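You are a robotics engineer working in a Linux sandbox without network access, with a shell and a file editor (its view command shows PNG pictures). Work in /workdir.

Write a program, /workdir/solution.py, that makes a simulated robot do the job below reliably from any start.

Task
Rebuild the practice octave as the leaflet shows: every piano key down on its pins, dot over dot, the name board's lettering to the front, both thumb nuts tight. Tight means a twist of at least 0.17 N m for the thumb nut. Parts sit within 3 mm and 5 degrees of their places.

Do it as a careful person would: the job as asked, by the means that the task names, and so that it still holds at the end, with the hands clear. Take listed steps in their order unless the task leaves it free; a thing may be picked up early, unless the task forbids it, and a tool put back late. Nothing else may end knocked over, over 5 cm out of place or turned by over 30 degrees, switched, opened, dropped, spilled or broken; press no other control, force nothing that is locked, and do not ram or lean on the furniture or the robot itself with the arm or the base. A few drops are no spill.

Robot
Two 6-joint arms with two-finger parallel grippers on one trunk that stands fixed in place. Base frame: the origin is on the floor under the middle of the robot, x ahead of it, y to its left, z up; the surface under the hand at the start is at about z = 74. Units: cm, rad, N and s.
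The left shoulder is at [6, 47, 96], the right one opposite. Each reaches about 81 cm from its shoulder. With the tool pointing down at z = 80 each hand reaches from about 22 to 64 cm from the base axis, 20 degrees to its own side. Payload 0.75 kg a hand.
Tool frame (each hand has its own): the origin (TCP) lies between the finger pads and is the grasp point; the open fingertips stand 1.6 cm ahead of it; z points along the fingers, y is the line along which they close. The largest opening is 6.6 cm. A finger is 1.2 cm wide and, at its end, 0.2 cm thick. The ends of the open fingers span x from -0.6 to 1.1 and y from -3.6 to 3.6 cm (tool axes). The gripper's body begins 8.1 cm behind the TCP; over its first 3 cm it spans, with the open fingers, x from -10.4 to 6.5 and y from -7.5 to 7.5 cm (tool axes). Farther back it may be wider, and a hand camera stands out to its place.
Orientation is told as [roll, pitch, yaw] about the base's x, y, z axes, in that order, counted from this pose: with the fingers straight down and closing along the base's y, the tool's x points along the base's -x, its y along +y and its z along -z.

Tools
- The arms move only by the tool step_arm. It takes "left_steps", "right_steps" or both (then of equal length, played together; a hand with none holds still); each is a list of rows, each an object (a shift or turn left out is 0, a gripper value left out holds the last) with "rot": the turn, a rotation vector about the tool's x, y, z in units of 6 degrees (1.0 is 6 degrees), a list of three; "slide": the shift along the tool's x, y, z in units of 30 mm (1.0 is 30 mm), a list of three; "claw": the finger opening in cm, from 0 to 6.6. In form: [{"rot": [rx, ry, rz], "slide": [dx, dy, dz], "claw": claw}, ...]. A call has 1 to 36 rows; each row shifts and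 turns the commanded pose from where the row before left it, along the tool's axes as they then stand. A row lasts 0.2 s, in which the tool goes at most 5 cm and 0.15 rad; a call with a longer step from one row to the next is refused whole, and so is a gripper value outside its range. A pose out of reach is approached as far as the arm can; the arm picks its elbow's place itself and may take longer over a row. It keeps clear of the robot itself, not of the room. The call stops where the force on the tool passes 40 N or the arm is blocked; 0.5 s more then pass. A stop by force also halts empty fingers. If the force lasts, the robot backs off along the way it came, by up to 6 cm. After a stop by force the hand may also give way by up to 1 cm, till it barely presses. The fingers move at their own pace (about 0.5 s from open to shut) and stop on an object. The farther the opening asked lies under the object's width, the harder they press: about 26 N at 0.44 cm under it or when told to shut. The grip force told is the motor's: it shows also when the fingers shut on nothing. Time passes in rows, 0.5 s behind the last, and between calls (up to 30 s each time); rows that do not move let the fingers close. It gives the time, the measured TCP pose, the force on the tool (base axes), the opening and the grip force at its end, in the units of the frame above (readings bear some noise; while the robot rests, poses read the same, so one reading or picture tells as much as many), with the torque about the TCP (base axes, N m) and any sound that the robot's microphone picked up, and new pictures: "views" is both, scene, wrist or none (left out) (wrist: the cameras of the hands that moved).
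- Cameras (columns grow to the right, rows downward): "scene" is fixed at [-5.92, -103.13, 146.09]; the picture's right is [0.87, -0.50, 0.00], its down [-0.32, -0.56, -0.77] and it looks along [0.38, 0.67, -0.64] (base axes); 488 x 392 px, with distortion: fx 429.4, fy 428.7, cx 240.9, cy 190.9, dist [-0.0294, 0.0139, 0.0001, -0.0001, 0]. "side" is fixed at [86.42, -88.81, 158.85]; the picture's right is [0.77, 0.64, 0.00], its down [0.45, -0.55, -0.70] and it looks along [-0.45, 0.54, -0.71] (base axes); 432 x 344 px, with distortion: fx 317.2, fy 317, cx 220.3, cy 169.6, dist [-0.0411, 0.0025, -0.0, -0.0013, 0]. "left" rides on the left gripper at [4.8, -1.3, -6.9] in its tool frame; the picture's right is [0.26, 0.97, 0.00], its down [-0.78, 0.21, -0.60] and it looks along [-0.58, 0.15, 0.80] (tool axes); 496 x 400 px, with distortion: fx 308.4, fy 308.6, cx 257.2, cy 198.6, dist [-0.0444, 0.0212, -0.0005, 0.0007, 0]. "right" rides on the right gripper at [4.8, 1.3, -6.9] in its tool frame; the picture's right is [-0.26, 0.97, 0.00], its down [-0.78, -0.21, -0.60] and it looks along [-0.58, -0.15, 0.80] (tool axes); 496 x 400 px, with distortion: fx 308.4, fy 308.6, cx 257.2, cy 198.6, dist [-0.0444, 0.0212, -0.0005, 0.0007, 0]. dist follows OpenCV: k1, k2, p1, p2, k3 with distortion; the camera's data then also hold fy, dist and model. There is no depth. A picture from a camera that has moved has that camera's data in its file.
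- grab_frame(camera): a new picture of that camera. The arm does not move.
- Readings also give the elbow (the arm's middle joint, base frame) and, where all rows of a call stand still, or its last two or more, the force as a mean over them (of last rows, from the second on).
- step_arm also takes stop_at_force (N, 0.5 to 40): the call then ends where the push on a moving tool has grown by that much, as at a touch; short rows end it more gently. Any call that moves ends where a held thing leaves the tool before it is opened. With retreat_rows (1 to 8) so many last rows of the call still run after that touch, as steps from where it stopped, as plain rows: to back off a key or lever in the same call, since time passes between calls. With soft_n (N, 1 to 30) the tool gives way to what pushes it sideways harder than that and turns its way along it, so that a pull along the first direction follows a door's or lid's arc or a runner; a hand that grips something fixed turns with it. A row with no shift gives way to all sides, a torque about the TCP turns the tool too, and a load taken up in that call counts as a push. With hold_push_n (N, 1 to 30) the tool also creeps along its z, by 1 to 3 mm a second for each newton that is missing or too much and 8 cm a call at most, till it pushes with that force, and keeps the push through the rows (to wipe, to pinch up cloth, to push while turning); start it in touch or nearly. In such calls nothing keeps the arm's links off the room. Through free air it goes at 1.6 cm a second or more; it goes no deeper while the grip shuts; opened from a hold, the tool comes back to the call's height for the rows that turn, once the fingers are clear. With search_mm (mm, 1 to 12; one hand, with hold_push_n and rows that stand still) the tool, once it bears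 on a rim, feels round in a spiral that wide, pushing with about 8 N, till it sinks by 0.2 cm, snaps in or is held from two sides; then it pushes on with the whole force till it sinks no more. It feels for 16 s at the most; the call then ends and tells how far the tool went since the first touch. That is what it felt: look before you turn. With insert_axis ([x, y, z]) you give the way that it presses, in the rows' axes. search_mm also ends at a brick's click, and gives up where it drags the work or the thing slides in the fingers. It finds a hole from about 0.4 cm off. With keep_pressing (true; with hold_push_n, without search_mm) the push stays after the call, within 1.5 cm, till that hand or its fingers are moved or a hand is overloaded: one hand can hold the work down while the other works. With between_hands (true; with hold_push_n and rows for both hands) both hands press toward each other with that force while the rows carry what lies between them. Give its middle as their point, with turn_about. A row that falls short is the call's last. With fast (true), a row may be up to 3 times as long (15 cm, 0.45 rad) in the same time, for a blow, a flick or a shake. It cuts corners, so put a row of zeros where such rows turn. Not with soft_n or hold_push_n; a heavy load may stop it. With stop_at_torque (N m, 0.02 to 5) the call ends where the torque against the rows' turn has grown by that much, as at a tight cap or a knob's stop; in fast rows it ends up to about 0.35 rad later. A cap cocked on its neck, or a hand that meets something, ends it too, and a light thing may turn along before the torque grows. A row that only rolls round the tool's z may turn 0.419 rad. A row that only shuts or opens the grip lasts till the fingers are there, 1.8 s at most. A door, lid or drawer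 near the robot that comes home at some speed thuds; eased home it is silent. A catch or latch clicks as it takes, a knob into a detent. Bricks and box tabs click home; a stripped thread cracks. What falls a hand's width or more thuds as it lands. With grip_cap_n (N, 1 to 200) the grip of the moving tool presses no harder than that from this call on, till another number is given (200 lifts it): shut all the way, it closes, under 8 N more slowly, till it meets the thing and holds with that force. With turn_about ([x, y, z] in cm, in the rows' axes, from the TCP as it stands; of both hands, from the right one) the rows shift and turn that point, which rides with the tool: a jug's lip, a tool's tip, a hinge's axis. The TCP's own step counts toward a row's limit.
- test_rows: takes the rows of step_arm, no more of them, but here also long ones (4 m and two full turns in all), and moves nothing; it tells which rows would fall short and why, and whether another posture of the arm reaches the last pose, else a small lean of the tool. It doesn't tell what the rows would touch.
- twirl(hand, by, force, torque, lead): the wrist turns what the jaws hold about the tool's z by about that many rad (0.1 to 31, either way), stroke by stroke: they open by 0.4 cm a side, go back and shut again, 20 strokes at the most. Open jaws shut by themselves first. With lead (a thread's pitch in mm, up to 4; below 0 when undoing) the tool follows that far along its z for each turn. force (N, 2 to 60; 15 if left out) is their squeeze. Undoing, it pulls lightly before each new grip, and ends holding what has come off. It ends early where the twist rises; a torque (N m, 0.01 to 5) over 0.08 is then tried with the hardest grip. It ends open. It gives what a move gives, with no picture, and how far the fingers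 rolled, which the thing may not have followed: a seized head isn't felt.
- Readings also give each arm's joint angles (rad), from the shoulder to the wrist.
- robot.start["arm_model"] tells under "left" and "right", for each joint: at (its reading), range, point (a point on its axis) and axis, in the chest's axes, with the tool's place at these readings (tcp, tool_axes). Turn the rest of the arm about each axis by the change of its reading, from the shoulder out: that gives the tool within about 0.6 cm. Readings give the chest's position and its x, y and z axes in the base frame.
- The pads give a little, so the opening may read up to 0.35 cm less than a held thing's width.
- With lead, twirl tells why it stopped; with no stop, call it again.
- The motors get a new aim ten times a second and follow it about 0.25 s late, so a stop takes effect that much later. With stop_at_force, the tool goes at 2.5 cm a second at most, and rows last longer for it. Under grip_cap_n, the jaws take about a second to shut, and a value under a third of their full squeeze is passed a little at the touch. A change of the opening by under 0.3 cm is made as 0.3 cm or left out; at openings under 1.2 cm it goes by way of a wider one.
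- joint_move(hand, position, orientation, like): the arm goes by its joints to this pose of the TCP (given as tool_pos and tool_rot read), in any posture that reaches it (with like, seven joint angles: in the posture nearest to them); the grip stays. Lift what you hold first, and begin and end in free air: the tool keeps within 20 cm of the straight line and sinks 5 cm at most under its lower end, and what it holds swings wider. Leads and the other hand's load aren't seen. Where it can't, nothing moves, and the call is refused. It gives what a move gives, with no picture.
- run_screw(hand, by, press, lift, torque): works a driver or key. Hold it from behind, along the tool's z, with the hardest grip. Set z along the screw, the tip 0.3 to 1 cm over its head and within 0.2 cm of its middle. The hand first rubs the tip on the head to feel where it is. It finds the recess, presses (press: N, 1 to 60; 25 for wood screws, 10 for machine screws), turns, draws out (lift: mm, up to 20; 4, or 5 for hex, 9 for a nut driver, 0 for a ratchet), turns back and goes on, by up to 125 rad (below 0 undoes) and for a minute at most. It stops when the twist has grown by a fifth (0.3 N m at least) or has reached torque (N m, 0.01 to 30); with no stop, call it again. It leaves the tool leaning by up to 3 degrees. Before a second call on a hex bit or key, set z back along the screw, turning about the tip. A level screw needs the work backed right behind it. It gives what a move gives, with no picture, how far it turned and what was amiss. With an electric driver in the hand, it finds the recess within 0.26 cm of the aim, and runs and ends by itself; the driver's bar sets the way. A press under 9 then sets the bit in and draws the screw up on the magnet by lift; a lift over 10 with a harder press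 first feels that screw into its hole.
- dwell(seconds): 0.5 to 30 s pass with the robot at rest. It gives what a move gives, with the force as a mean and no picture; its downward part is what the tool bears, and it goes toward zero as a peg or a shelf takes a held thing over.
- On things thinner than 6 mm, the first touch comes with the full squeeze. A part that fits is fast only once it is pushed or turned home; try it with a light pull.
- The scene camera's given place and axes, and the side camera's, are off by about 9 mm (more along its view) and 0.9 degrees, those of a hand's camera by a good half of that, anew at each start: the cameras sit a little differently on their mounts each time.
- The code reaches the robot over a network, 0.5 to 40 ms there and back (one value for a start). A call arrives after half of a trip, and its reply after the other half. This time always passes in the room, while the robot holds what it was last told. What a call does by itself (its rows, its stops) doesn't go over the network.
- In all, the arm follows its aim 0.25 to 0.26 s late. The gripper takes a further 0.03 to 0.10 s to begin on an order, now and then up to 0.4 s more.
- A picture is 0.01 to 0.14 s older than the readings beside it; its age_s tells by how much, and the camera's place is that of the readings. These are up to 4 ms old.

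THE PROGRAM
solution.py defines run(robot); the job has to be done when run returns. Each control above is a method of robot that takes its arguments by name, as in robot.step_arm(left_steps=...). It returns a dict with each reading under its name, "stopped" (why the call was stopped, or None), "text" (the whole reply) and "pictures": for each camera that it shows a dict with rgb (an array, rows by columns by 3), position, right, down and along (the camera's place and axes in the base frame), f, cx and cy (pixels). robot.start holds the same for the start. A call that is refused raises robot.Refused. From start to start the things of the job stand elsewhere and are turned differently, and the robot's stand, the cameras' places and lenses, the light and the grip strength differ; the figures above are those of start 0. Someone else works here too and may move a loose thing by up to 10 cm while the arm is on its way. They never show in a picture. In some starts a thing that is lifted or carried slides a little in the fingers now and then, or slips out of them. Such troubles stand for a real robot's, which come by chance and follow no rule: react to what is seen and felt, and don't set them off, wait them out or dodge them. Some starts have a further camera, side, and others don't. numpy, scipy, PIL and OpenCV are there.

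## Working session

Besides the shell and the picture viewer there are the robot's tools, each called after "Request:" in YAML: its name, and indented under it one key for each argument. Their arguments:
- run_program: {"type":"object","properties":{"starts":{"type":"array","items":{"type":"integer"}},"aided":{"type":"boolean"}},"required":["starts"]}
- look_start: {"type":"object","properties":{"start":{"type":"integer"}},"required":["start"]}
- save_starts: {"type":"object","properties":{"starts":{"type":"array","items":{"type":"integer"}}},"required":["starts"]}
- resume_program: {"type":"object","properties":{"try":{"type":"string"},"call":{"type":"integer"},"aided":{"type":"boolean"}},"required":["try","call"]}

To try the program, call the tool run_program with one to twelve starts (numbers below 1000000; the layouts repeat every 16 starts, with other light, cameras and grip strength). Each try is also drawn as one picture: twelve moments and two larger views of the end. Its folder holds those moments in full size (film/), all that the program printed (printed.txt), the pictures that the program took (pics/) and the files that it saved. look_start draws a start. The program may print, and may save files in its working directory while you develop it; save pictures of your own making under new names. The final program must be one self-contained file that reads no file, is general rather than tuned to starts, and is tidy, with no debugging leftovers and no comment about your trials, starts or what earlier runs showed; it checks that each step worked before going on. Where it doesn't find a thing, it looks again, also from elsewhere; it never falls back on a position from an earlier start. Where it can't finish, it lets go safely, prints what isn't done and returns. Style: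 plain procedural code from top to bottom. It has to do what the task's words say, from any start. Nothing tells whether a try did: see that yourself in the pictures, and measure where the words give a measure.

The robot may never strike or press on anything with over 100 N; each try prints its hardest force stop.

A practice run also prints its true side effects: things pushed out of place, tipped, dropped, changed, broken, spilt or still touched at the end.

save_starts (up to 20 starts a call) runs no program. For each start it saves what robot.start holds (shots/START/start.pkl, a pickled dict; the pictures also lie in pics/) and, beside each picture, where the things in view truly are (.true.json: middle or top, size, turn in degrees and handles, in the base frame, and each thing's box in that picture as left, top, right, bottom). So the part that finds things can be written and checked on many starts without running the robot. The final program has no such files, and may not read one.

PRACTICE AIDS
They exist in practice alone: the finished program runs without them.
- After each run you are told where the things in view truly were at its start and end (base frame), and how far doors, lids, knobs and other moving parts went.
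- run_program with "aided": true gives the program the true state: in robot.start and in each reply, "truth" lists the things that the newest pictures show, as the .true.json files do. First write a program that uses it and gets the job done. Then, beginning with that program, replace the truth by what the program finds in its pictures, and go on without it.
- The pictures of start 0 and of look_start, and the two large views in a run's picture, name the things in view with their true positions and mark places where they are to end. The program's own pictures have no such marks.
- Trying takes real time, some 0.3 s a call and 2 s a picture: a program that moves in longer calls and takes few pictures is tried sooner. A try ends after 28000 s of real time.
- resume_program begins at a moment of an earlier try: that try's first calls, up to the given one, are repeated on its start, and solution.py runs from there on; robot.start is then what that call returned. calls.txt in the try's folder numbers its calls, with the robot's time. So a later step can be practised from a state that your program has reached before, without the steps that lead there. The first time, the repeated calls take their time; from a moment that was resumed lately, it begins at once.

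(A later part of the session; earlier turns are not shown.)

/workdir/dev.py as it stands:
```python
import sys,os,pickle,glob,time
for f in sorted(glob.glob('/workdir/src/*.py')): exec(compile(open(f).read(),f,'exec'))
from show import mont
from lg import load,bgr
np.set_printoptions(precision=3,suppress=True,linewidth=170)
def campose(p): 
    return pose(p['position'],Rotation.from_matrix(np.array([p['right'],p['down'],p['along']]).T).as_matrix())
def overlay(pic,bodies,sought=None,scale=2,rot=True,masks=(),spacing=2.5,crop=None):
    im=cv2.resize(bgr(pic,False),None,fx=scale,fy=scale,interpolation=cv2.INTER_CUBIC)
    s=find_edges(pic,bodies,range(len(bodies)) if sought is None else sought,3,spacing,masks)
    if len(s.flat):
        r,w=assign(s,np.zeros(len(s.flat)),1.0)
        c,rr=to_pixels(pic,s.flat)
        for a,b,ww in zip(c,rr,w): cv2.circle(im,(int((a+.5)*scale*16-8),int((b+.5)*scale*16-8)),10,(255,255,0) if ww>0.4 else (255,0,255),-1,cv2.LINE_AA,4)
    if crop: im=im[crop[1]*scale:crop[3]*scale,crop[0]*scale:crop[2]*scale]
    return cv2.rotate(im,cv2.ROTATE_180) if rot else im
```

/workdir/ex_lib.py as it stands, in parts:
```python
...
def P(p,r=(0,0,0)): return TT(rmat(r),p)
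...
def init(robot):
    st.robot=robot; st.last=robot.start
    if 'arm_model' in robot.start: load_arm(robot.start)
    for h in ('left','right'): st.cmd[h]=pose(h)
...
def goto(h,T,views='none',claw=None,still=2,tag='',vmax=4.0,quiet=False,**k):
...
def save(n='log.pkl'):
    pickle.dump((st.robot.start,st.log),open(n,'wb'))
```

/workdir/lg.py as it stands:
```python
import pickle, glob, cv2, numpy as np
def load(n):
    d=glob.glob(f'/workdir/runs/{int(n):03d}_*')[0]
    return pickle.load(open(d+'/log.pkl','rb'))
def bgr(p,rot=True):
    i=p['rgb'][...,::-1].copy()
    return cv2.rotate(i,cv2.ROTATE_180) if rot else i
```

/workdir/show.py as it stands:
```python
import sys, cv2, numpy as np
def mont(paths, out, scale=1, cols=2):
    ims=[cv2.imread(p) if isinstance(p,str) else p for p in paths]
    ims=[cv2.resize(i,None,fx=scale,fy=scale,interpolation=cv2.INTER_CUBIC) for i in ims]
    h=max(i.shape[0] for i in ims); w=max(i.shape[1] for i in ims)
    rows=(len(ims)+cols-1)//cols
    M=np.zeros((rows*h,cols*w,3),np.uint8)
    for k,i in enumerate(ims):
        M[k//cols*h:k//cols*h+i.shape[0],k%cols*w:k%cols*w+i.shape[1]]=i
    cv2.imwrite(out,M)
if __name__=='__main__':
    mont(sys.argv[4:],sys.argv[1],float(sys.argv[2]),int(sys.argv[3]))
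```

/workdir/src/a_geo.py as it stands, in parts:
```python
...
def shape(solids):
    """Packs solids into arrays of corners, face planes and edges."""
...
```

View /workdir/start0/pics/000_scene.png

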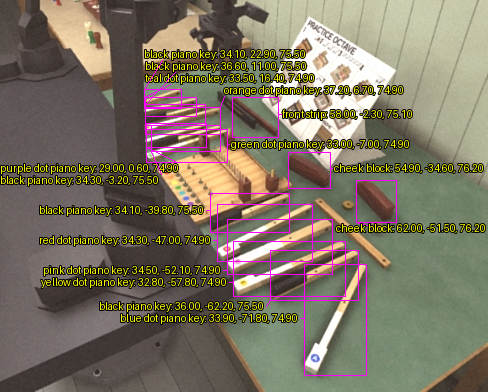

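```bash
cd /workdir && ls start0/pics shots/0 shots/0/pics runs/* tmp | head -120; cat shots/0/pics/*scene.true.json | head -c 3000; cat ortho.py
```

```text
runs/002_start0:
calls.txt
film
film.png
log.pkl
pics
printed.txt
solution.py

runs/003_start0:
calls.txt
film
film.png
log.pkl
pics
printed.txt
solution.py

runs/004_start0:
calls.txt
film
film.png
log.pkl
pics
printed.txt
solution.py

shots/0:
pics
start.pkl

shots/0/pics:
000_left.json
000_left.png
000_left.true.json
000_right.json
000_right.png
000_right.true.json
000_scene.json
000_scene.png
000_scene.true.json
000_side.json
000_side.png
000_side.true.json

start0/pics:
000_left.json
000_left.png
000_right.json
000_right.png
000_scene.json
000_scene.png
000_side.json
000_side.png

tmp:
C0.pkl
a.png
b.png
c.png
ff.pkl
ff2.pkl
ff3.pkl
kin.pkl
{"time_s": 0.0, "things": [{"name": "red dot piano key", "centre": [34.3, -47.0, 74.9], "size": [2.2, 26.0, 1.8], "yaw": -85.0, "tilt": 0, "foot_top_z": [74.0, 75.8], "box": [217, 204, 312, 261]}, {"name": "orange dot piano key", "centre": [37.2, 6.7, 74.9], "size": [2.2, 26.0, 1.8], "yaw": -91.0, "tilt": 0, "foot_top_z": [74.0, 75.8], "box": [145, 107, 220, 134]}, {"name": "yellow dot piano key", "centre": [32.8, -57.8, 74.9], "size": [2.2, 26.0, 1.8], "yaw": -92.0, "tilt": 0, "foot_top_z": [74.0, 75.8], "box": [233, 241, 345, 296]}, {"name": "green dot piano key", "centre": [33.0, -7.0, 74.9], "size": [2.2, 26.0, 1.8], "yaw": -89.0, "tilt": 0, "foot_top_z": [74.0, 75.8], "box": [146, 129, 227, 162]}, {"name": "teal dot piano key", "centre": [33.5, 16.4, 74.9], "size": [2.2, 26.0, 1.8], "yaw": -92.0, "tilt": 0, "foot_top_z": [74.0, 75.8], "box": [145, 97, 196, 116]}, {"name": "blue dot piano key", "centre": [33.9, -71.8, 74.9], "size": [2.2, 26.0, 1.8], "yaw": -61.0, "tilt":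 0, "foot_top_z": [74.0, 75.8], "box": [304, 264, 366, 375]}, {"name": "purple dot piano key", "centre": [29.0, 0.6, 74.9], "size": [2.2, 26.0, 1.8], "yaw": -91.0, "tilt": 0, "foot_top_z": [74.0, 75.8], "box": [146, 123, 206, 147]}, {"name": "pink dot piano key", "centre": [34.5, -52.1, 74.9], "size": [2.2, 26.0, 1.8], "yaw": -90.0, "tilt": 0, "foot_top_z": [74.0, 75.8], "box": [227, 219, 332, 274]}, {"name": "black piano key", "centre": [36.6, 11.0, 75.5], "size": [1.2, 21.3, 3.0], "yaw": -90.0, "tilt": 0, "foot_top_z": [74.0, 77.0], "box": [145, 104, 205, 125]}, {"name": "black piano key", "centre": [34.3, -3.2, 75.5], "size": [1.2, 21.3, 3.0], "yaw": -90.0, "tilt": 0, "foot_top_z": [74.0, 77.0], "box": [151, 125, 220, 151]}, {"name": "black piano key", "centre": [34.1, -39.8, 75.5], "size": [1.2, 21.3, 3.0], "yaw": -89.0, "tilt": 0, "foot_top_z": [74.0, 77.0], "box": [210, 193, 289, 232]}, {"name": "black piano key", "centre": [36.0, -62.2, 75.5], "size": [1.2, 21.3, 3.0], "yaw": -90.0, "tilt": 0, "foot_top_z": [74.0, 77.0], "box": [270, 250, 358, 300]}, {"name": "black piano key", "centre": [34.1, 22.9, 75.5], "size": [1.2, 21.3, 3.0], "yaw": -80.0, "tilt": 0, "foot_top_z": [74.0, 77.0], "box": [144, 89, 181, 108]}, {"name": "cheek block", "centre": [54.9, -34.6, 76.2], "size": [2.4, 12.0, 4.4], "yaw": 14.0, "tilt": 0, "foot_top_z": [74.0, 78.4], "box": [288, 152, 330, 188]}, {"name": "cheek block", "centre": [62.0, -51.5, 76.2], "size": [2.4, 12.0, 4.4], "yaw": 170.0, "tilt": 0, "foot_top_z": [74.0, 78.4], "box": [356, 180, 396, 222]}, {"name": "front strip", "centre": [58.0, -2.3, 75.1], "size": [23.9, 1.1, 2.2], "yaw": -88.0, "tilt": 0, "foot_top_z": [74.0, 76.2], "box": [232, 97, 278, 137]}]}import numpy as np, cv2, pickle, json
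from show import mont
def proj(p,X):
    R=np.array([p['right'],p['down'],p['along']]); Xc=(X-np.array(p['position']))@R.T
    x=Xc[...,0]/Xc[...,2]; y=Xc[...,1]/Xc[...,2]; k1,k2,p1,p2,k3=p['dist']; r=x*x+y*y
    d=1+k1*r+k2*r*r
    return np.stack([p['f']*(x*d+2*p1*x*y+p2*(r+2*x*x))+p['cx'],p['fy']*(y*d+p1*(r+2*y*y)+2*p2*x*y)+p['cy']],-1)
def ortho(p,s=5,z=75):
    xs=np.arange(88,14,-1/s); ys=np.arange(58,-85,-1/s)
    X=np.stack([*np.meshgrid(xs,ys,indexing='ij'),np.full((len(xs),len(ys)),z)],-1)
    uv=proj(p,X).astype(np.float32)
    im=cv2.remap(p['rgb'][...,::-1].copy(),uv[...,0],uv[...,1],cv2.INTER_CUBIC)
    return im
if __name__=='__main__':
    ims=[]
    for st in range(16):
        d=pickle.load(open(f'shots/{st}/start.pkl','rb'))
        s=4.5
        a=ortho(d['pictures']['scene'],s); b=ortho(d['pictures']['side'],s)
        def dark(i): 
            f=cv2.blur(i,(9,9)).astype(int); return (f.max(2)<85)&(f[...,1]-f[...,2]<6)
        m=dark(a)&~dark(b); m=cv2.morphologyEx(m.astype(np.uint8),cv2.MORPH_OPEN,np.ones((13,13)));m=cv2.dilate(m,np.ones((15,15)))>0
        a[m]=b[m]
        for y in (47,-47):
            for r in (59,74): cv2.circle(a,(int((58-y)*s),int((88-6)*s)),int(r*s),(255,255,0) if r<60 else (0,0,255),1)
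        cv2.putText(a,str(st),(5,25),0,0.9,(255,255,255),2)
        ims.append(a)
    mont(ims,'tmp/a.png',1,3)
```

```bash
cd /workdir && cat > main.py <<'EOF'
def run(robot):
    init(robot)
    h='right'
    goto('left',P([30,45,100],[0,0,0.0]),quiet=True)
    views=[([26,-55,100],[0,0.15,0]),([22,-50,88],[0,0,0]),([32,-50,88],[0,0,0]),([42,-50,88],[0,0,0]),([22,-60,88],[0,0,0]),([32,-60,88],[0,0,0]),([42,-60,88],[0,0,0]),([24,-41,87],[0,0,0]),([34,-41,87],[0,0,0]),
      ([26,-70,88],[0,0,0.5]),([36,-66,88],[0,0,0.5]),([34,-76,90],[0,0,1.9]),([26,-80,83],[0,0,1.9]),([38,-74,83],[0,0,1.9]),([34,-55,97],[0,0,1.6]),([34,-48,97],[0,0,-1.5]),([26,-36,88],[0,0,-1.5]),([40,-36,88],[0,0,-1.5]),
      ([48,-48,97],[0,0,0]),([50,-36,88],[0,0,0]),([56,-50,88],[0,0,0]),([54,-44,84],[0,0,0]),([54,-42,88],[0,0,1.5]),([60,-58,88],[0,0,1.5]),([56,-28,88],[0,0,-1.5]),([60,-44,88],[0,0,-1.5]),([52,-58,86],[0,0,0]),([44,-20,90],[0,0,0]),([50,-46,82],[0,0,0.3])]
    for p,r in views: goto(h,P(p,r),'wrist',tag='R',still=4,quiet=True)
    goto(h,P([30,-50,100]),quiet=True)
    h='left'
    views=[([26,12,100],[0,0.15,0]),([22,18,88],[0,0,0]),([32,18,88],[0,0,0]),([42,18,88],[0,0,0]),([22,8,88],[0,0,0]),([32,8,88],[0,0,0]),([42,8,88],[0,0,0]),([20,-2,88],[0,0,0]),([30,-2,88],[0,0,0]),([38,-1,88],[0,0,0]),
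      ([34,8,97],[0,0,-1.5]),([26,30,84],[0,0,-1.5]),([38,30,84],[0,0,-1.5]),([30,2,88],[0,0,-1.5]),([40,4,88],[0,0,-1.5]),([46,8,97],[0,0,0]),([46,6,88],[0,0.0,0]),([45,0,88],[0,-0.3,0]),([50,14,88],[0,0,-1.2]),([52,16,84],[0,0,-1.5]),([54,10,90],[0,0,-1.5]),([42,8,90],[0,-0.5,0])]
    for p,r in views: goto(h,P(p,r),'wrist',tag='L',still=4,quiet=True)
    save()
EOF
cat ex_lib.py main.py > solution.py
```

```text
(no output)
```

Request:
run_program:
  starts: [0]

```text
start 0: the program ran to its end; ended at 138 s after 53 calls; force stops 0; side effects: none; picture: runs/005_start0/film.png
truly, at the start (base frame, cm): red dot piano key middle [34.3, -47.0, 74.9], turned -85.0 degrees; orange dot piano key middle [37.2, 6.7, 74.9], turned -91.0 degrees; yellow dot piano key middle [32.8, -57.8, 74.9], turned -92.0 degrees; green dot piano key middle [33.0, -7.0, 74.9], turned -89.0 degrees; teal dot piano key middle [33.5, 16.4, 74.9], turned -92.0 degrees; blue dot piano key middle [33.9, -71.8, 74.9], turned -61.0 degrees; purple dot piano key middle [29.0, 0.6, 74.9], turned -91.0 degrees; pink dot piano key middle [34.5, -52.1, 74.9], turned -90.0 degrees; black piano key middle [36.6, 11.0, 75.5], turned -90.0 degrees; black piano key middle [34.3, -3.2, 75.5], turned -90.0 degrees; black piano key middle [34.1, -39.8, 75.5], turned -89.0 degrees; black piano key middle [36.0, -62.2, 75.5], turned -90.0 degrees; black piano key middle [34.1, 22.9, 75.5], turned -80.0 degrees; cheek block middle [54.9, -34.6, 76.2], turned 14.0 degrees; cheek block middle [62.0, -51.5, 76.2], turned 170.0 degrees; front strip middle [58.0, -2.3, 75.1], turned -88.0 degrees
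truly, at the end (base frame, cm): red dot piano key middle [34.3, -47.0, 74.9], turned -85.0 degrees; orange dot piano key middle [37.2, 6.7, 74.9], turned -91.0 degrees; yellow dot piano key middle [32.8, -57.8, 74.9], turned -92.0 degrees; green dot piano key middle [33.0, -7.0, 74.9], turned -89.0 degrees; teal dot piano key middle [33.5, 16.4, 74.9], turned -92.0 degrees; blue dot piano key middle [33.9, -71.8, 74.9], turned -61.0 degrees; purple dot piano key middle [29.0, 0.6, 74.9], turned -91.0 degrees; pink dot piano key middle [34.5, -52.1, 74.9], turned -90.0 degrees; black piano key middle [36.6, 11.0, 75.5], turned -90.0 degrees; black piano key middle [34.3, -3.2, 75.5], turned -90.0 degrees; black piano key middle [34.1, -39.8, 75.5], turned -89.0 degrees; black piano key middle [36.0, -62.2, 75.5], turned -90.0 degrees; black piano key middle [34.1, 22.9, 75.5], turned -80.0 degrees; cheek block middle [53.0, -26.4, 76.2], turned 13.0 degrees; cheek block middle [62.0, -51.5, 76.2], turned 170.0 degrees; front strip middle [58.0, -2.3, 75.1], turned -88.0 degrees
```

```bash
cd /workdir && cat > tmp/v.py <<'EOF'
import sys; sys.path.insert(0,'/workdir')
from dev import *
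n=int(sys.argv[1]); tag=sys.argv[2]; idx=eval(sys.argv[3]); sc=float(sys.argv[4]); cols=int(sys.argv[5]); out=sys.argv[6] if len(sys.argv)>6 else 'a'
s,L=load(n)
P=[(h,p) for e in L if e['tag'].startswith(tag) for h,p in e['r'].get('pictures',{}).items()]
ims=[]
for i in idx:
    if i>=len(P): break
    im=bgr(P[i][1],P[i][0] in('left','right')); cv2.putText(im,str(i),(5,20),0,0.6,(0,255,255),2); ims.append(im)
mont(ims,f'/workdir/tmp/{out}.png',sc,cols); print(len(P))
EOF
python tmp/v.py 5 R "range(0,12)" 1 4 a; python tmp/v.py 5 R "range(12,29)" 0.9 4 b
```

```text
29
29
```

View /workdir/tmp/a.png

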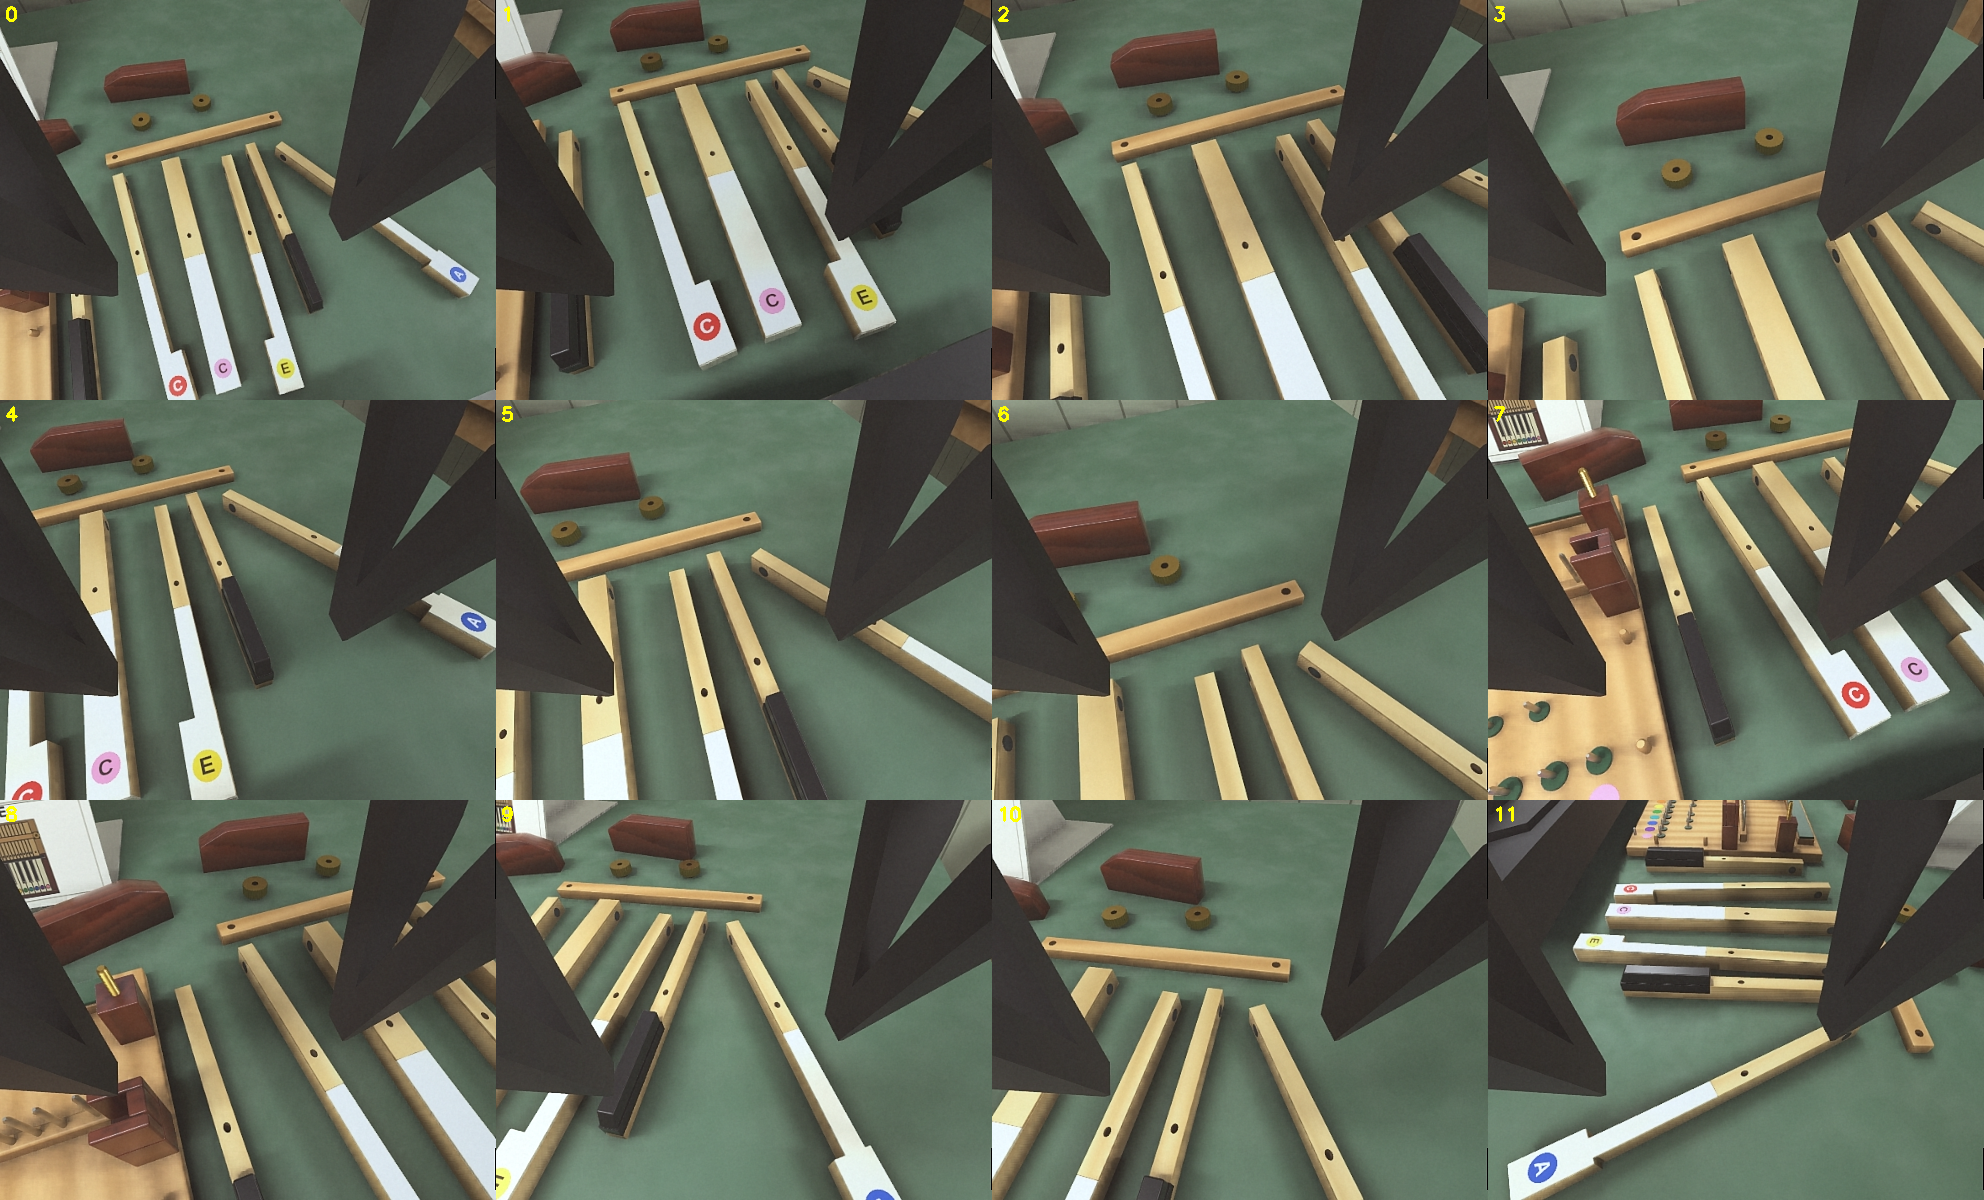

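View /workdir/tmp/b.png

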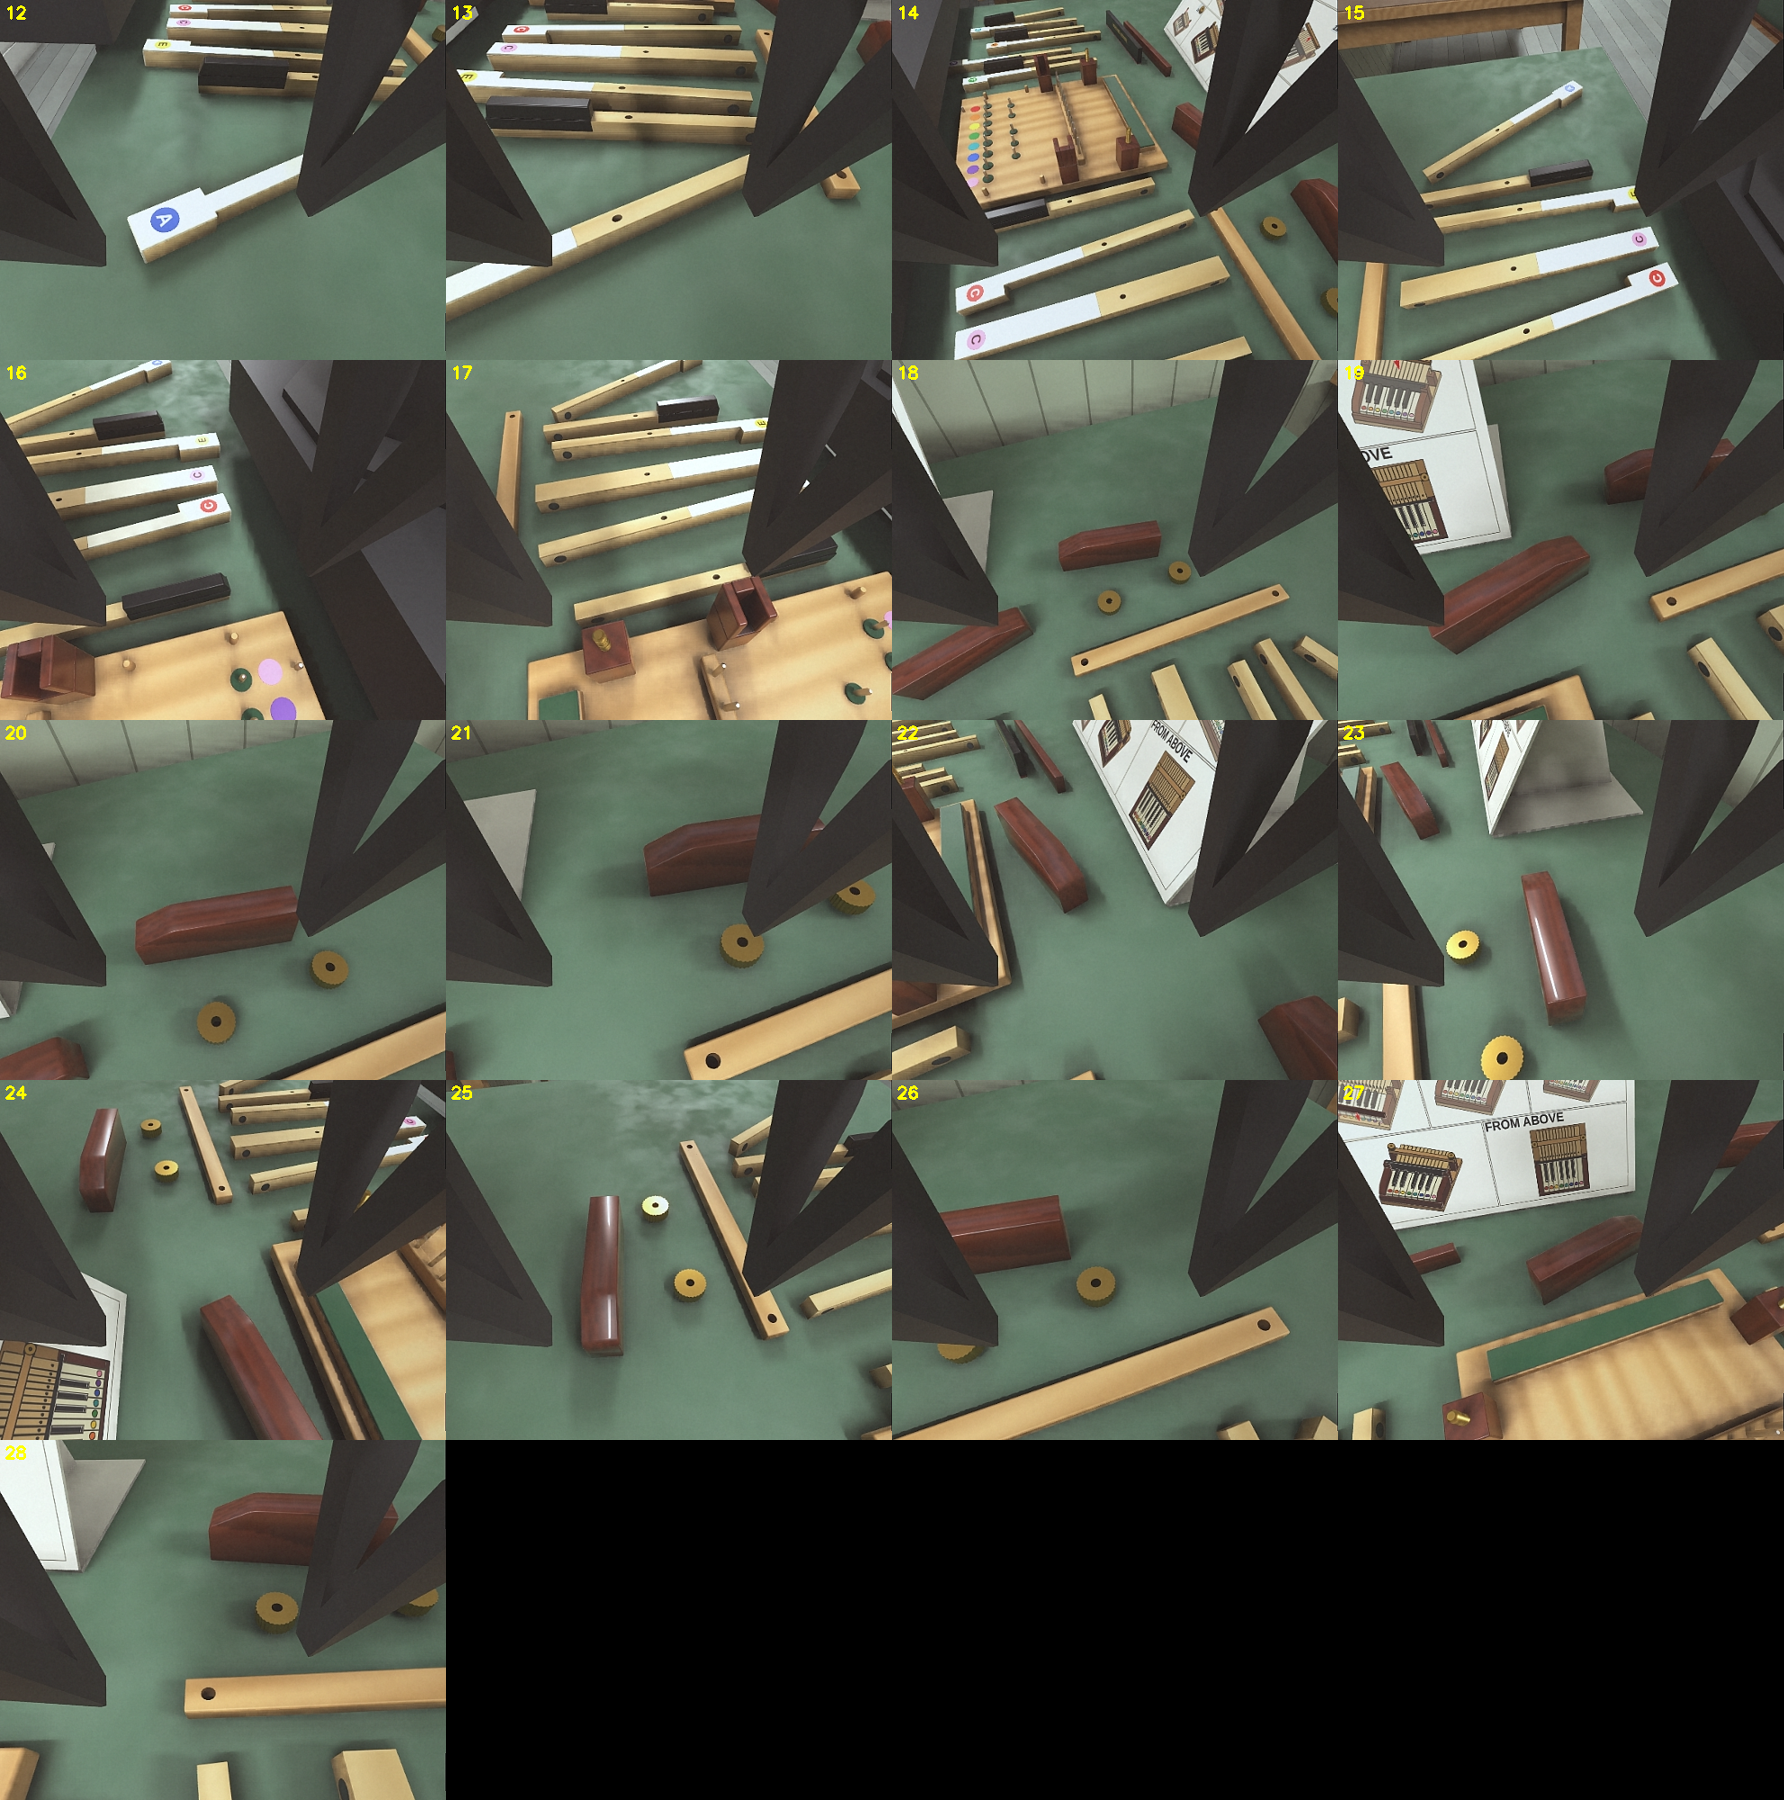

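```bash
cd /workdir && python tmp/v.py 5 L "[0,1,2,4,5,7,8,10,11,12,13,15,16,17,18,19,20,21]" 0.85 4 a
```

```text
22
```

View /workdir/tmp/a.png

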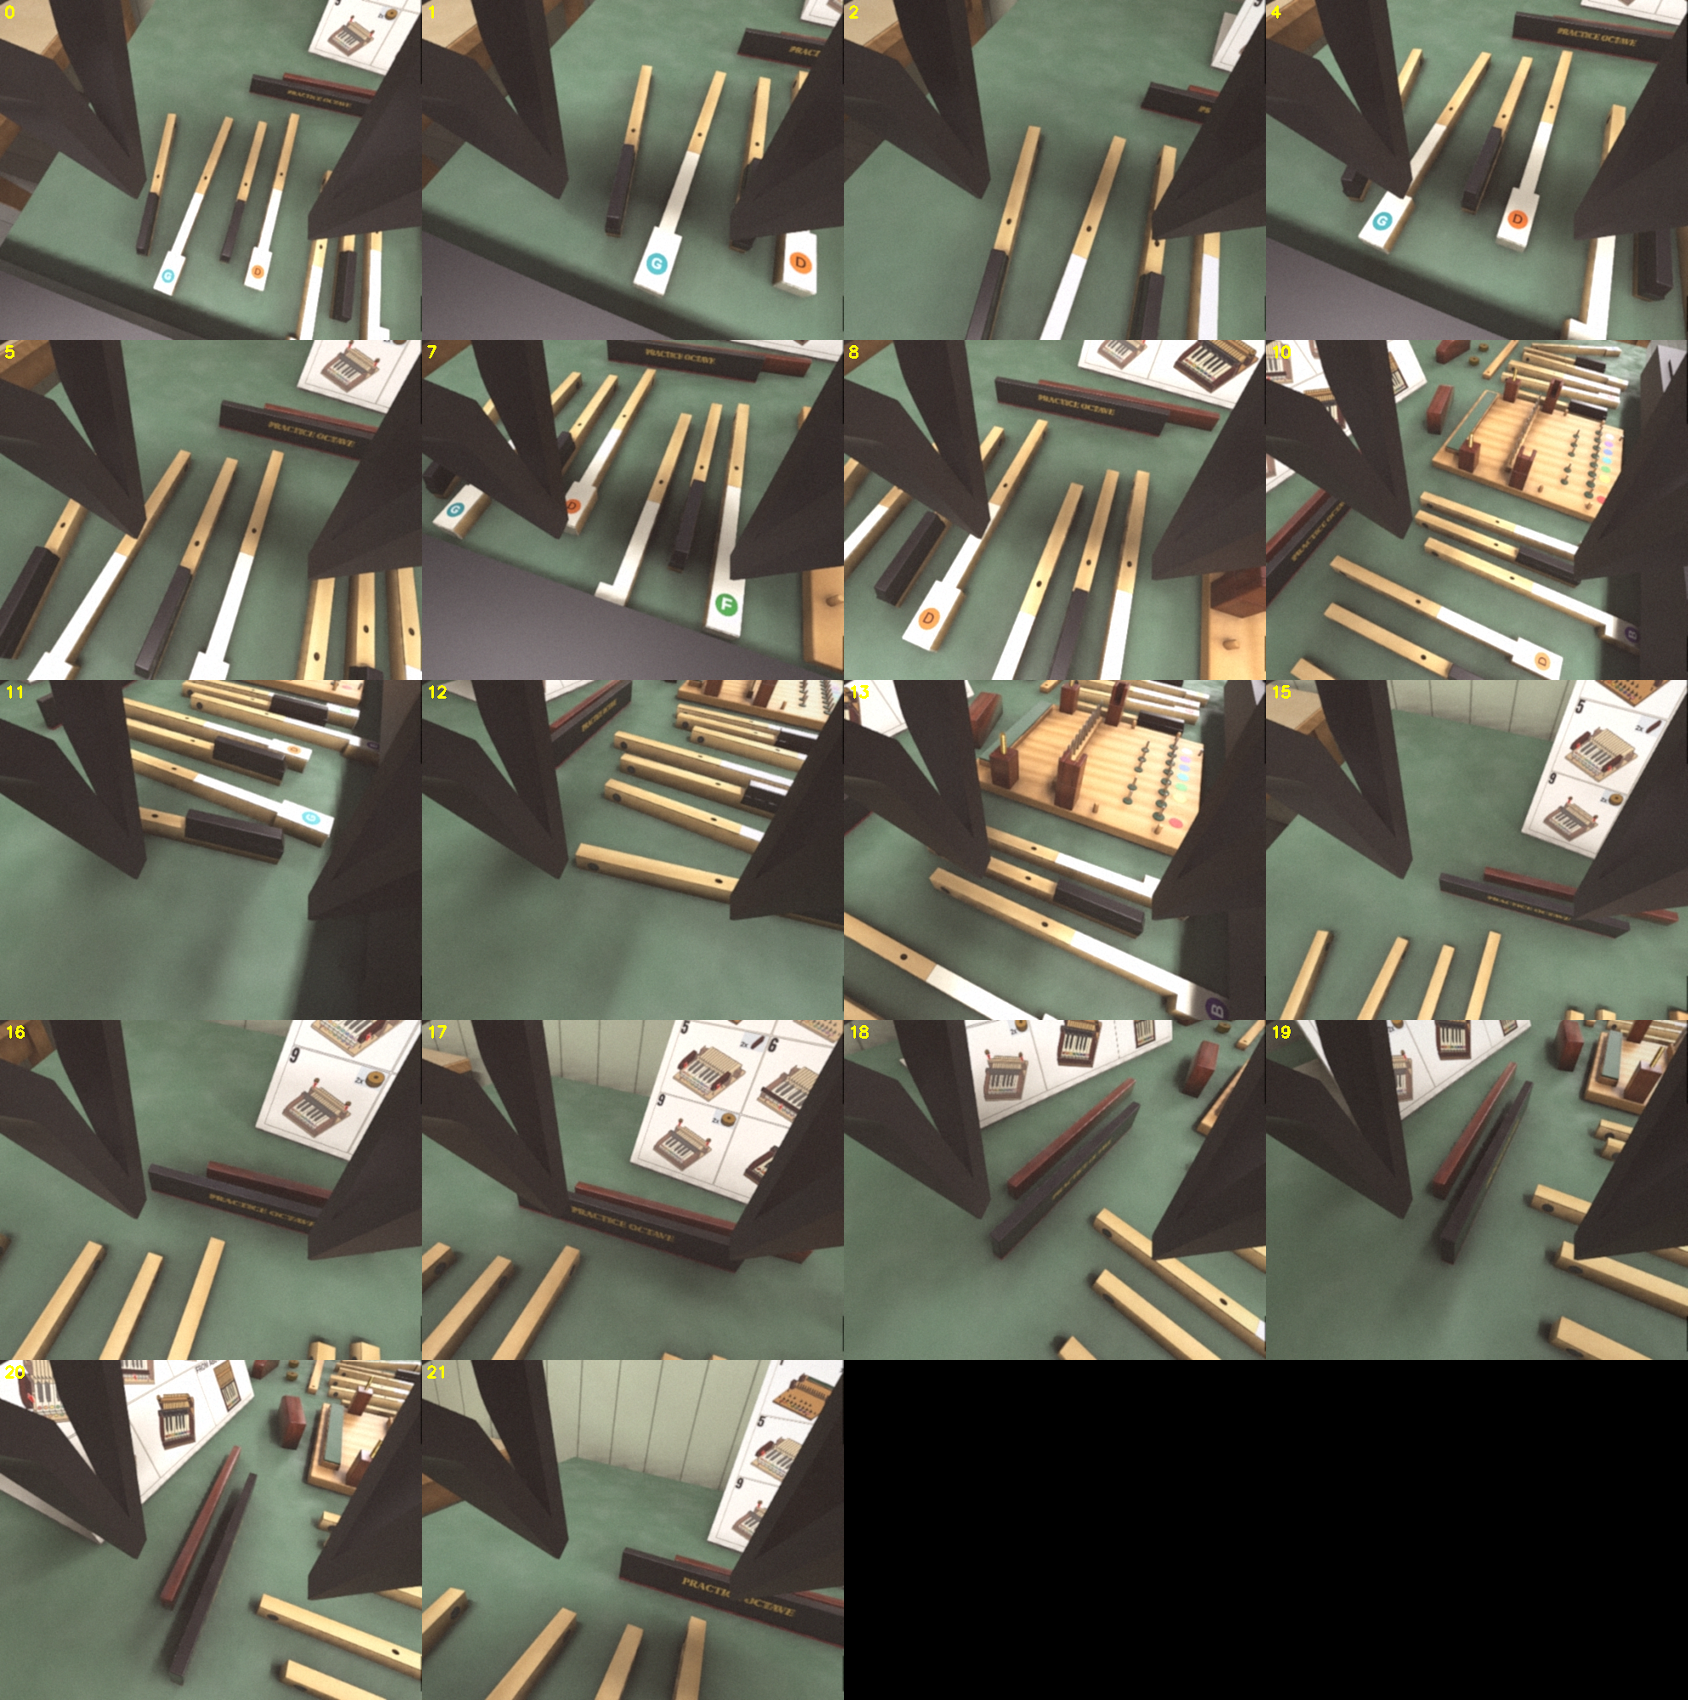

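```bash
cd /workdir && cat > tmp/z.py <<'EOF'
import sys; sys.path.insert(0,'/workdir')
from dev import *
def pics(n,tag):
    s,L=load(n); return [(h,p) for e in L if e['tag'].startswith(tag) for h,p in e['r'].get('pictures',{}).items()]
def zoom(items,out,cols,size=(600,450),gamma=0.7):
    ims=[]
    for (h,p),(x0,y0,x1,y1) in items:
        im=bgr(p,h in('left','right'))[y0:y1,x0:x1]; f=min(size[0]/im.shape[1],size[1]/im.shape[0])
        im=cv2.resize(im,None,fx=f,fy=f,interpolation=cv2.INTER_CUBIC); ims.append((255*(im/255.)**gamma).astype(np.uint8))
    mont(ims,f'/workdir/tmp/{out}.png',1,cols)
EOF
python -c "
exec(open('tmp/z.py').read())
R=pics(5,'R');Lf=pics(5,'L')
zoom([(R[7],(170,200,330,350)),(R[13],(20,90,200,180)),(R[12],(130,190,270,300)),(R[28],(220,40,440,220)),(R[21],(280,210,380,290)),(R[23],(110,160,290,400)),(R[28],(190,250,320,320)),(Lf[21],(220,200,496,360)),(Lf[19],(190,40,340,300))],'a',3)"
```

```text
(no output)
```

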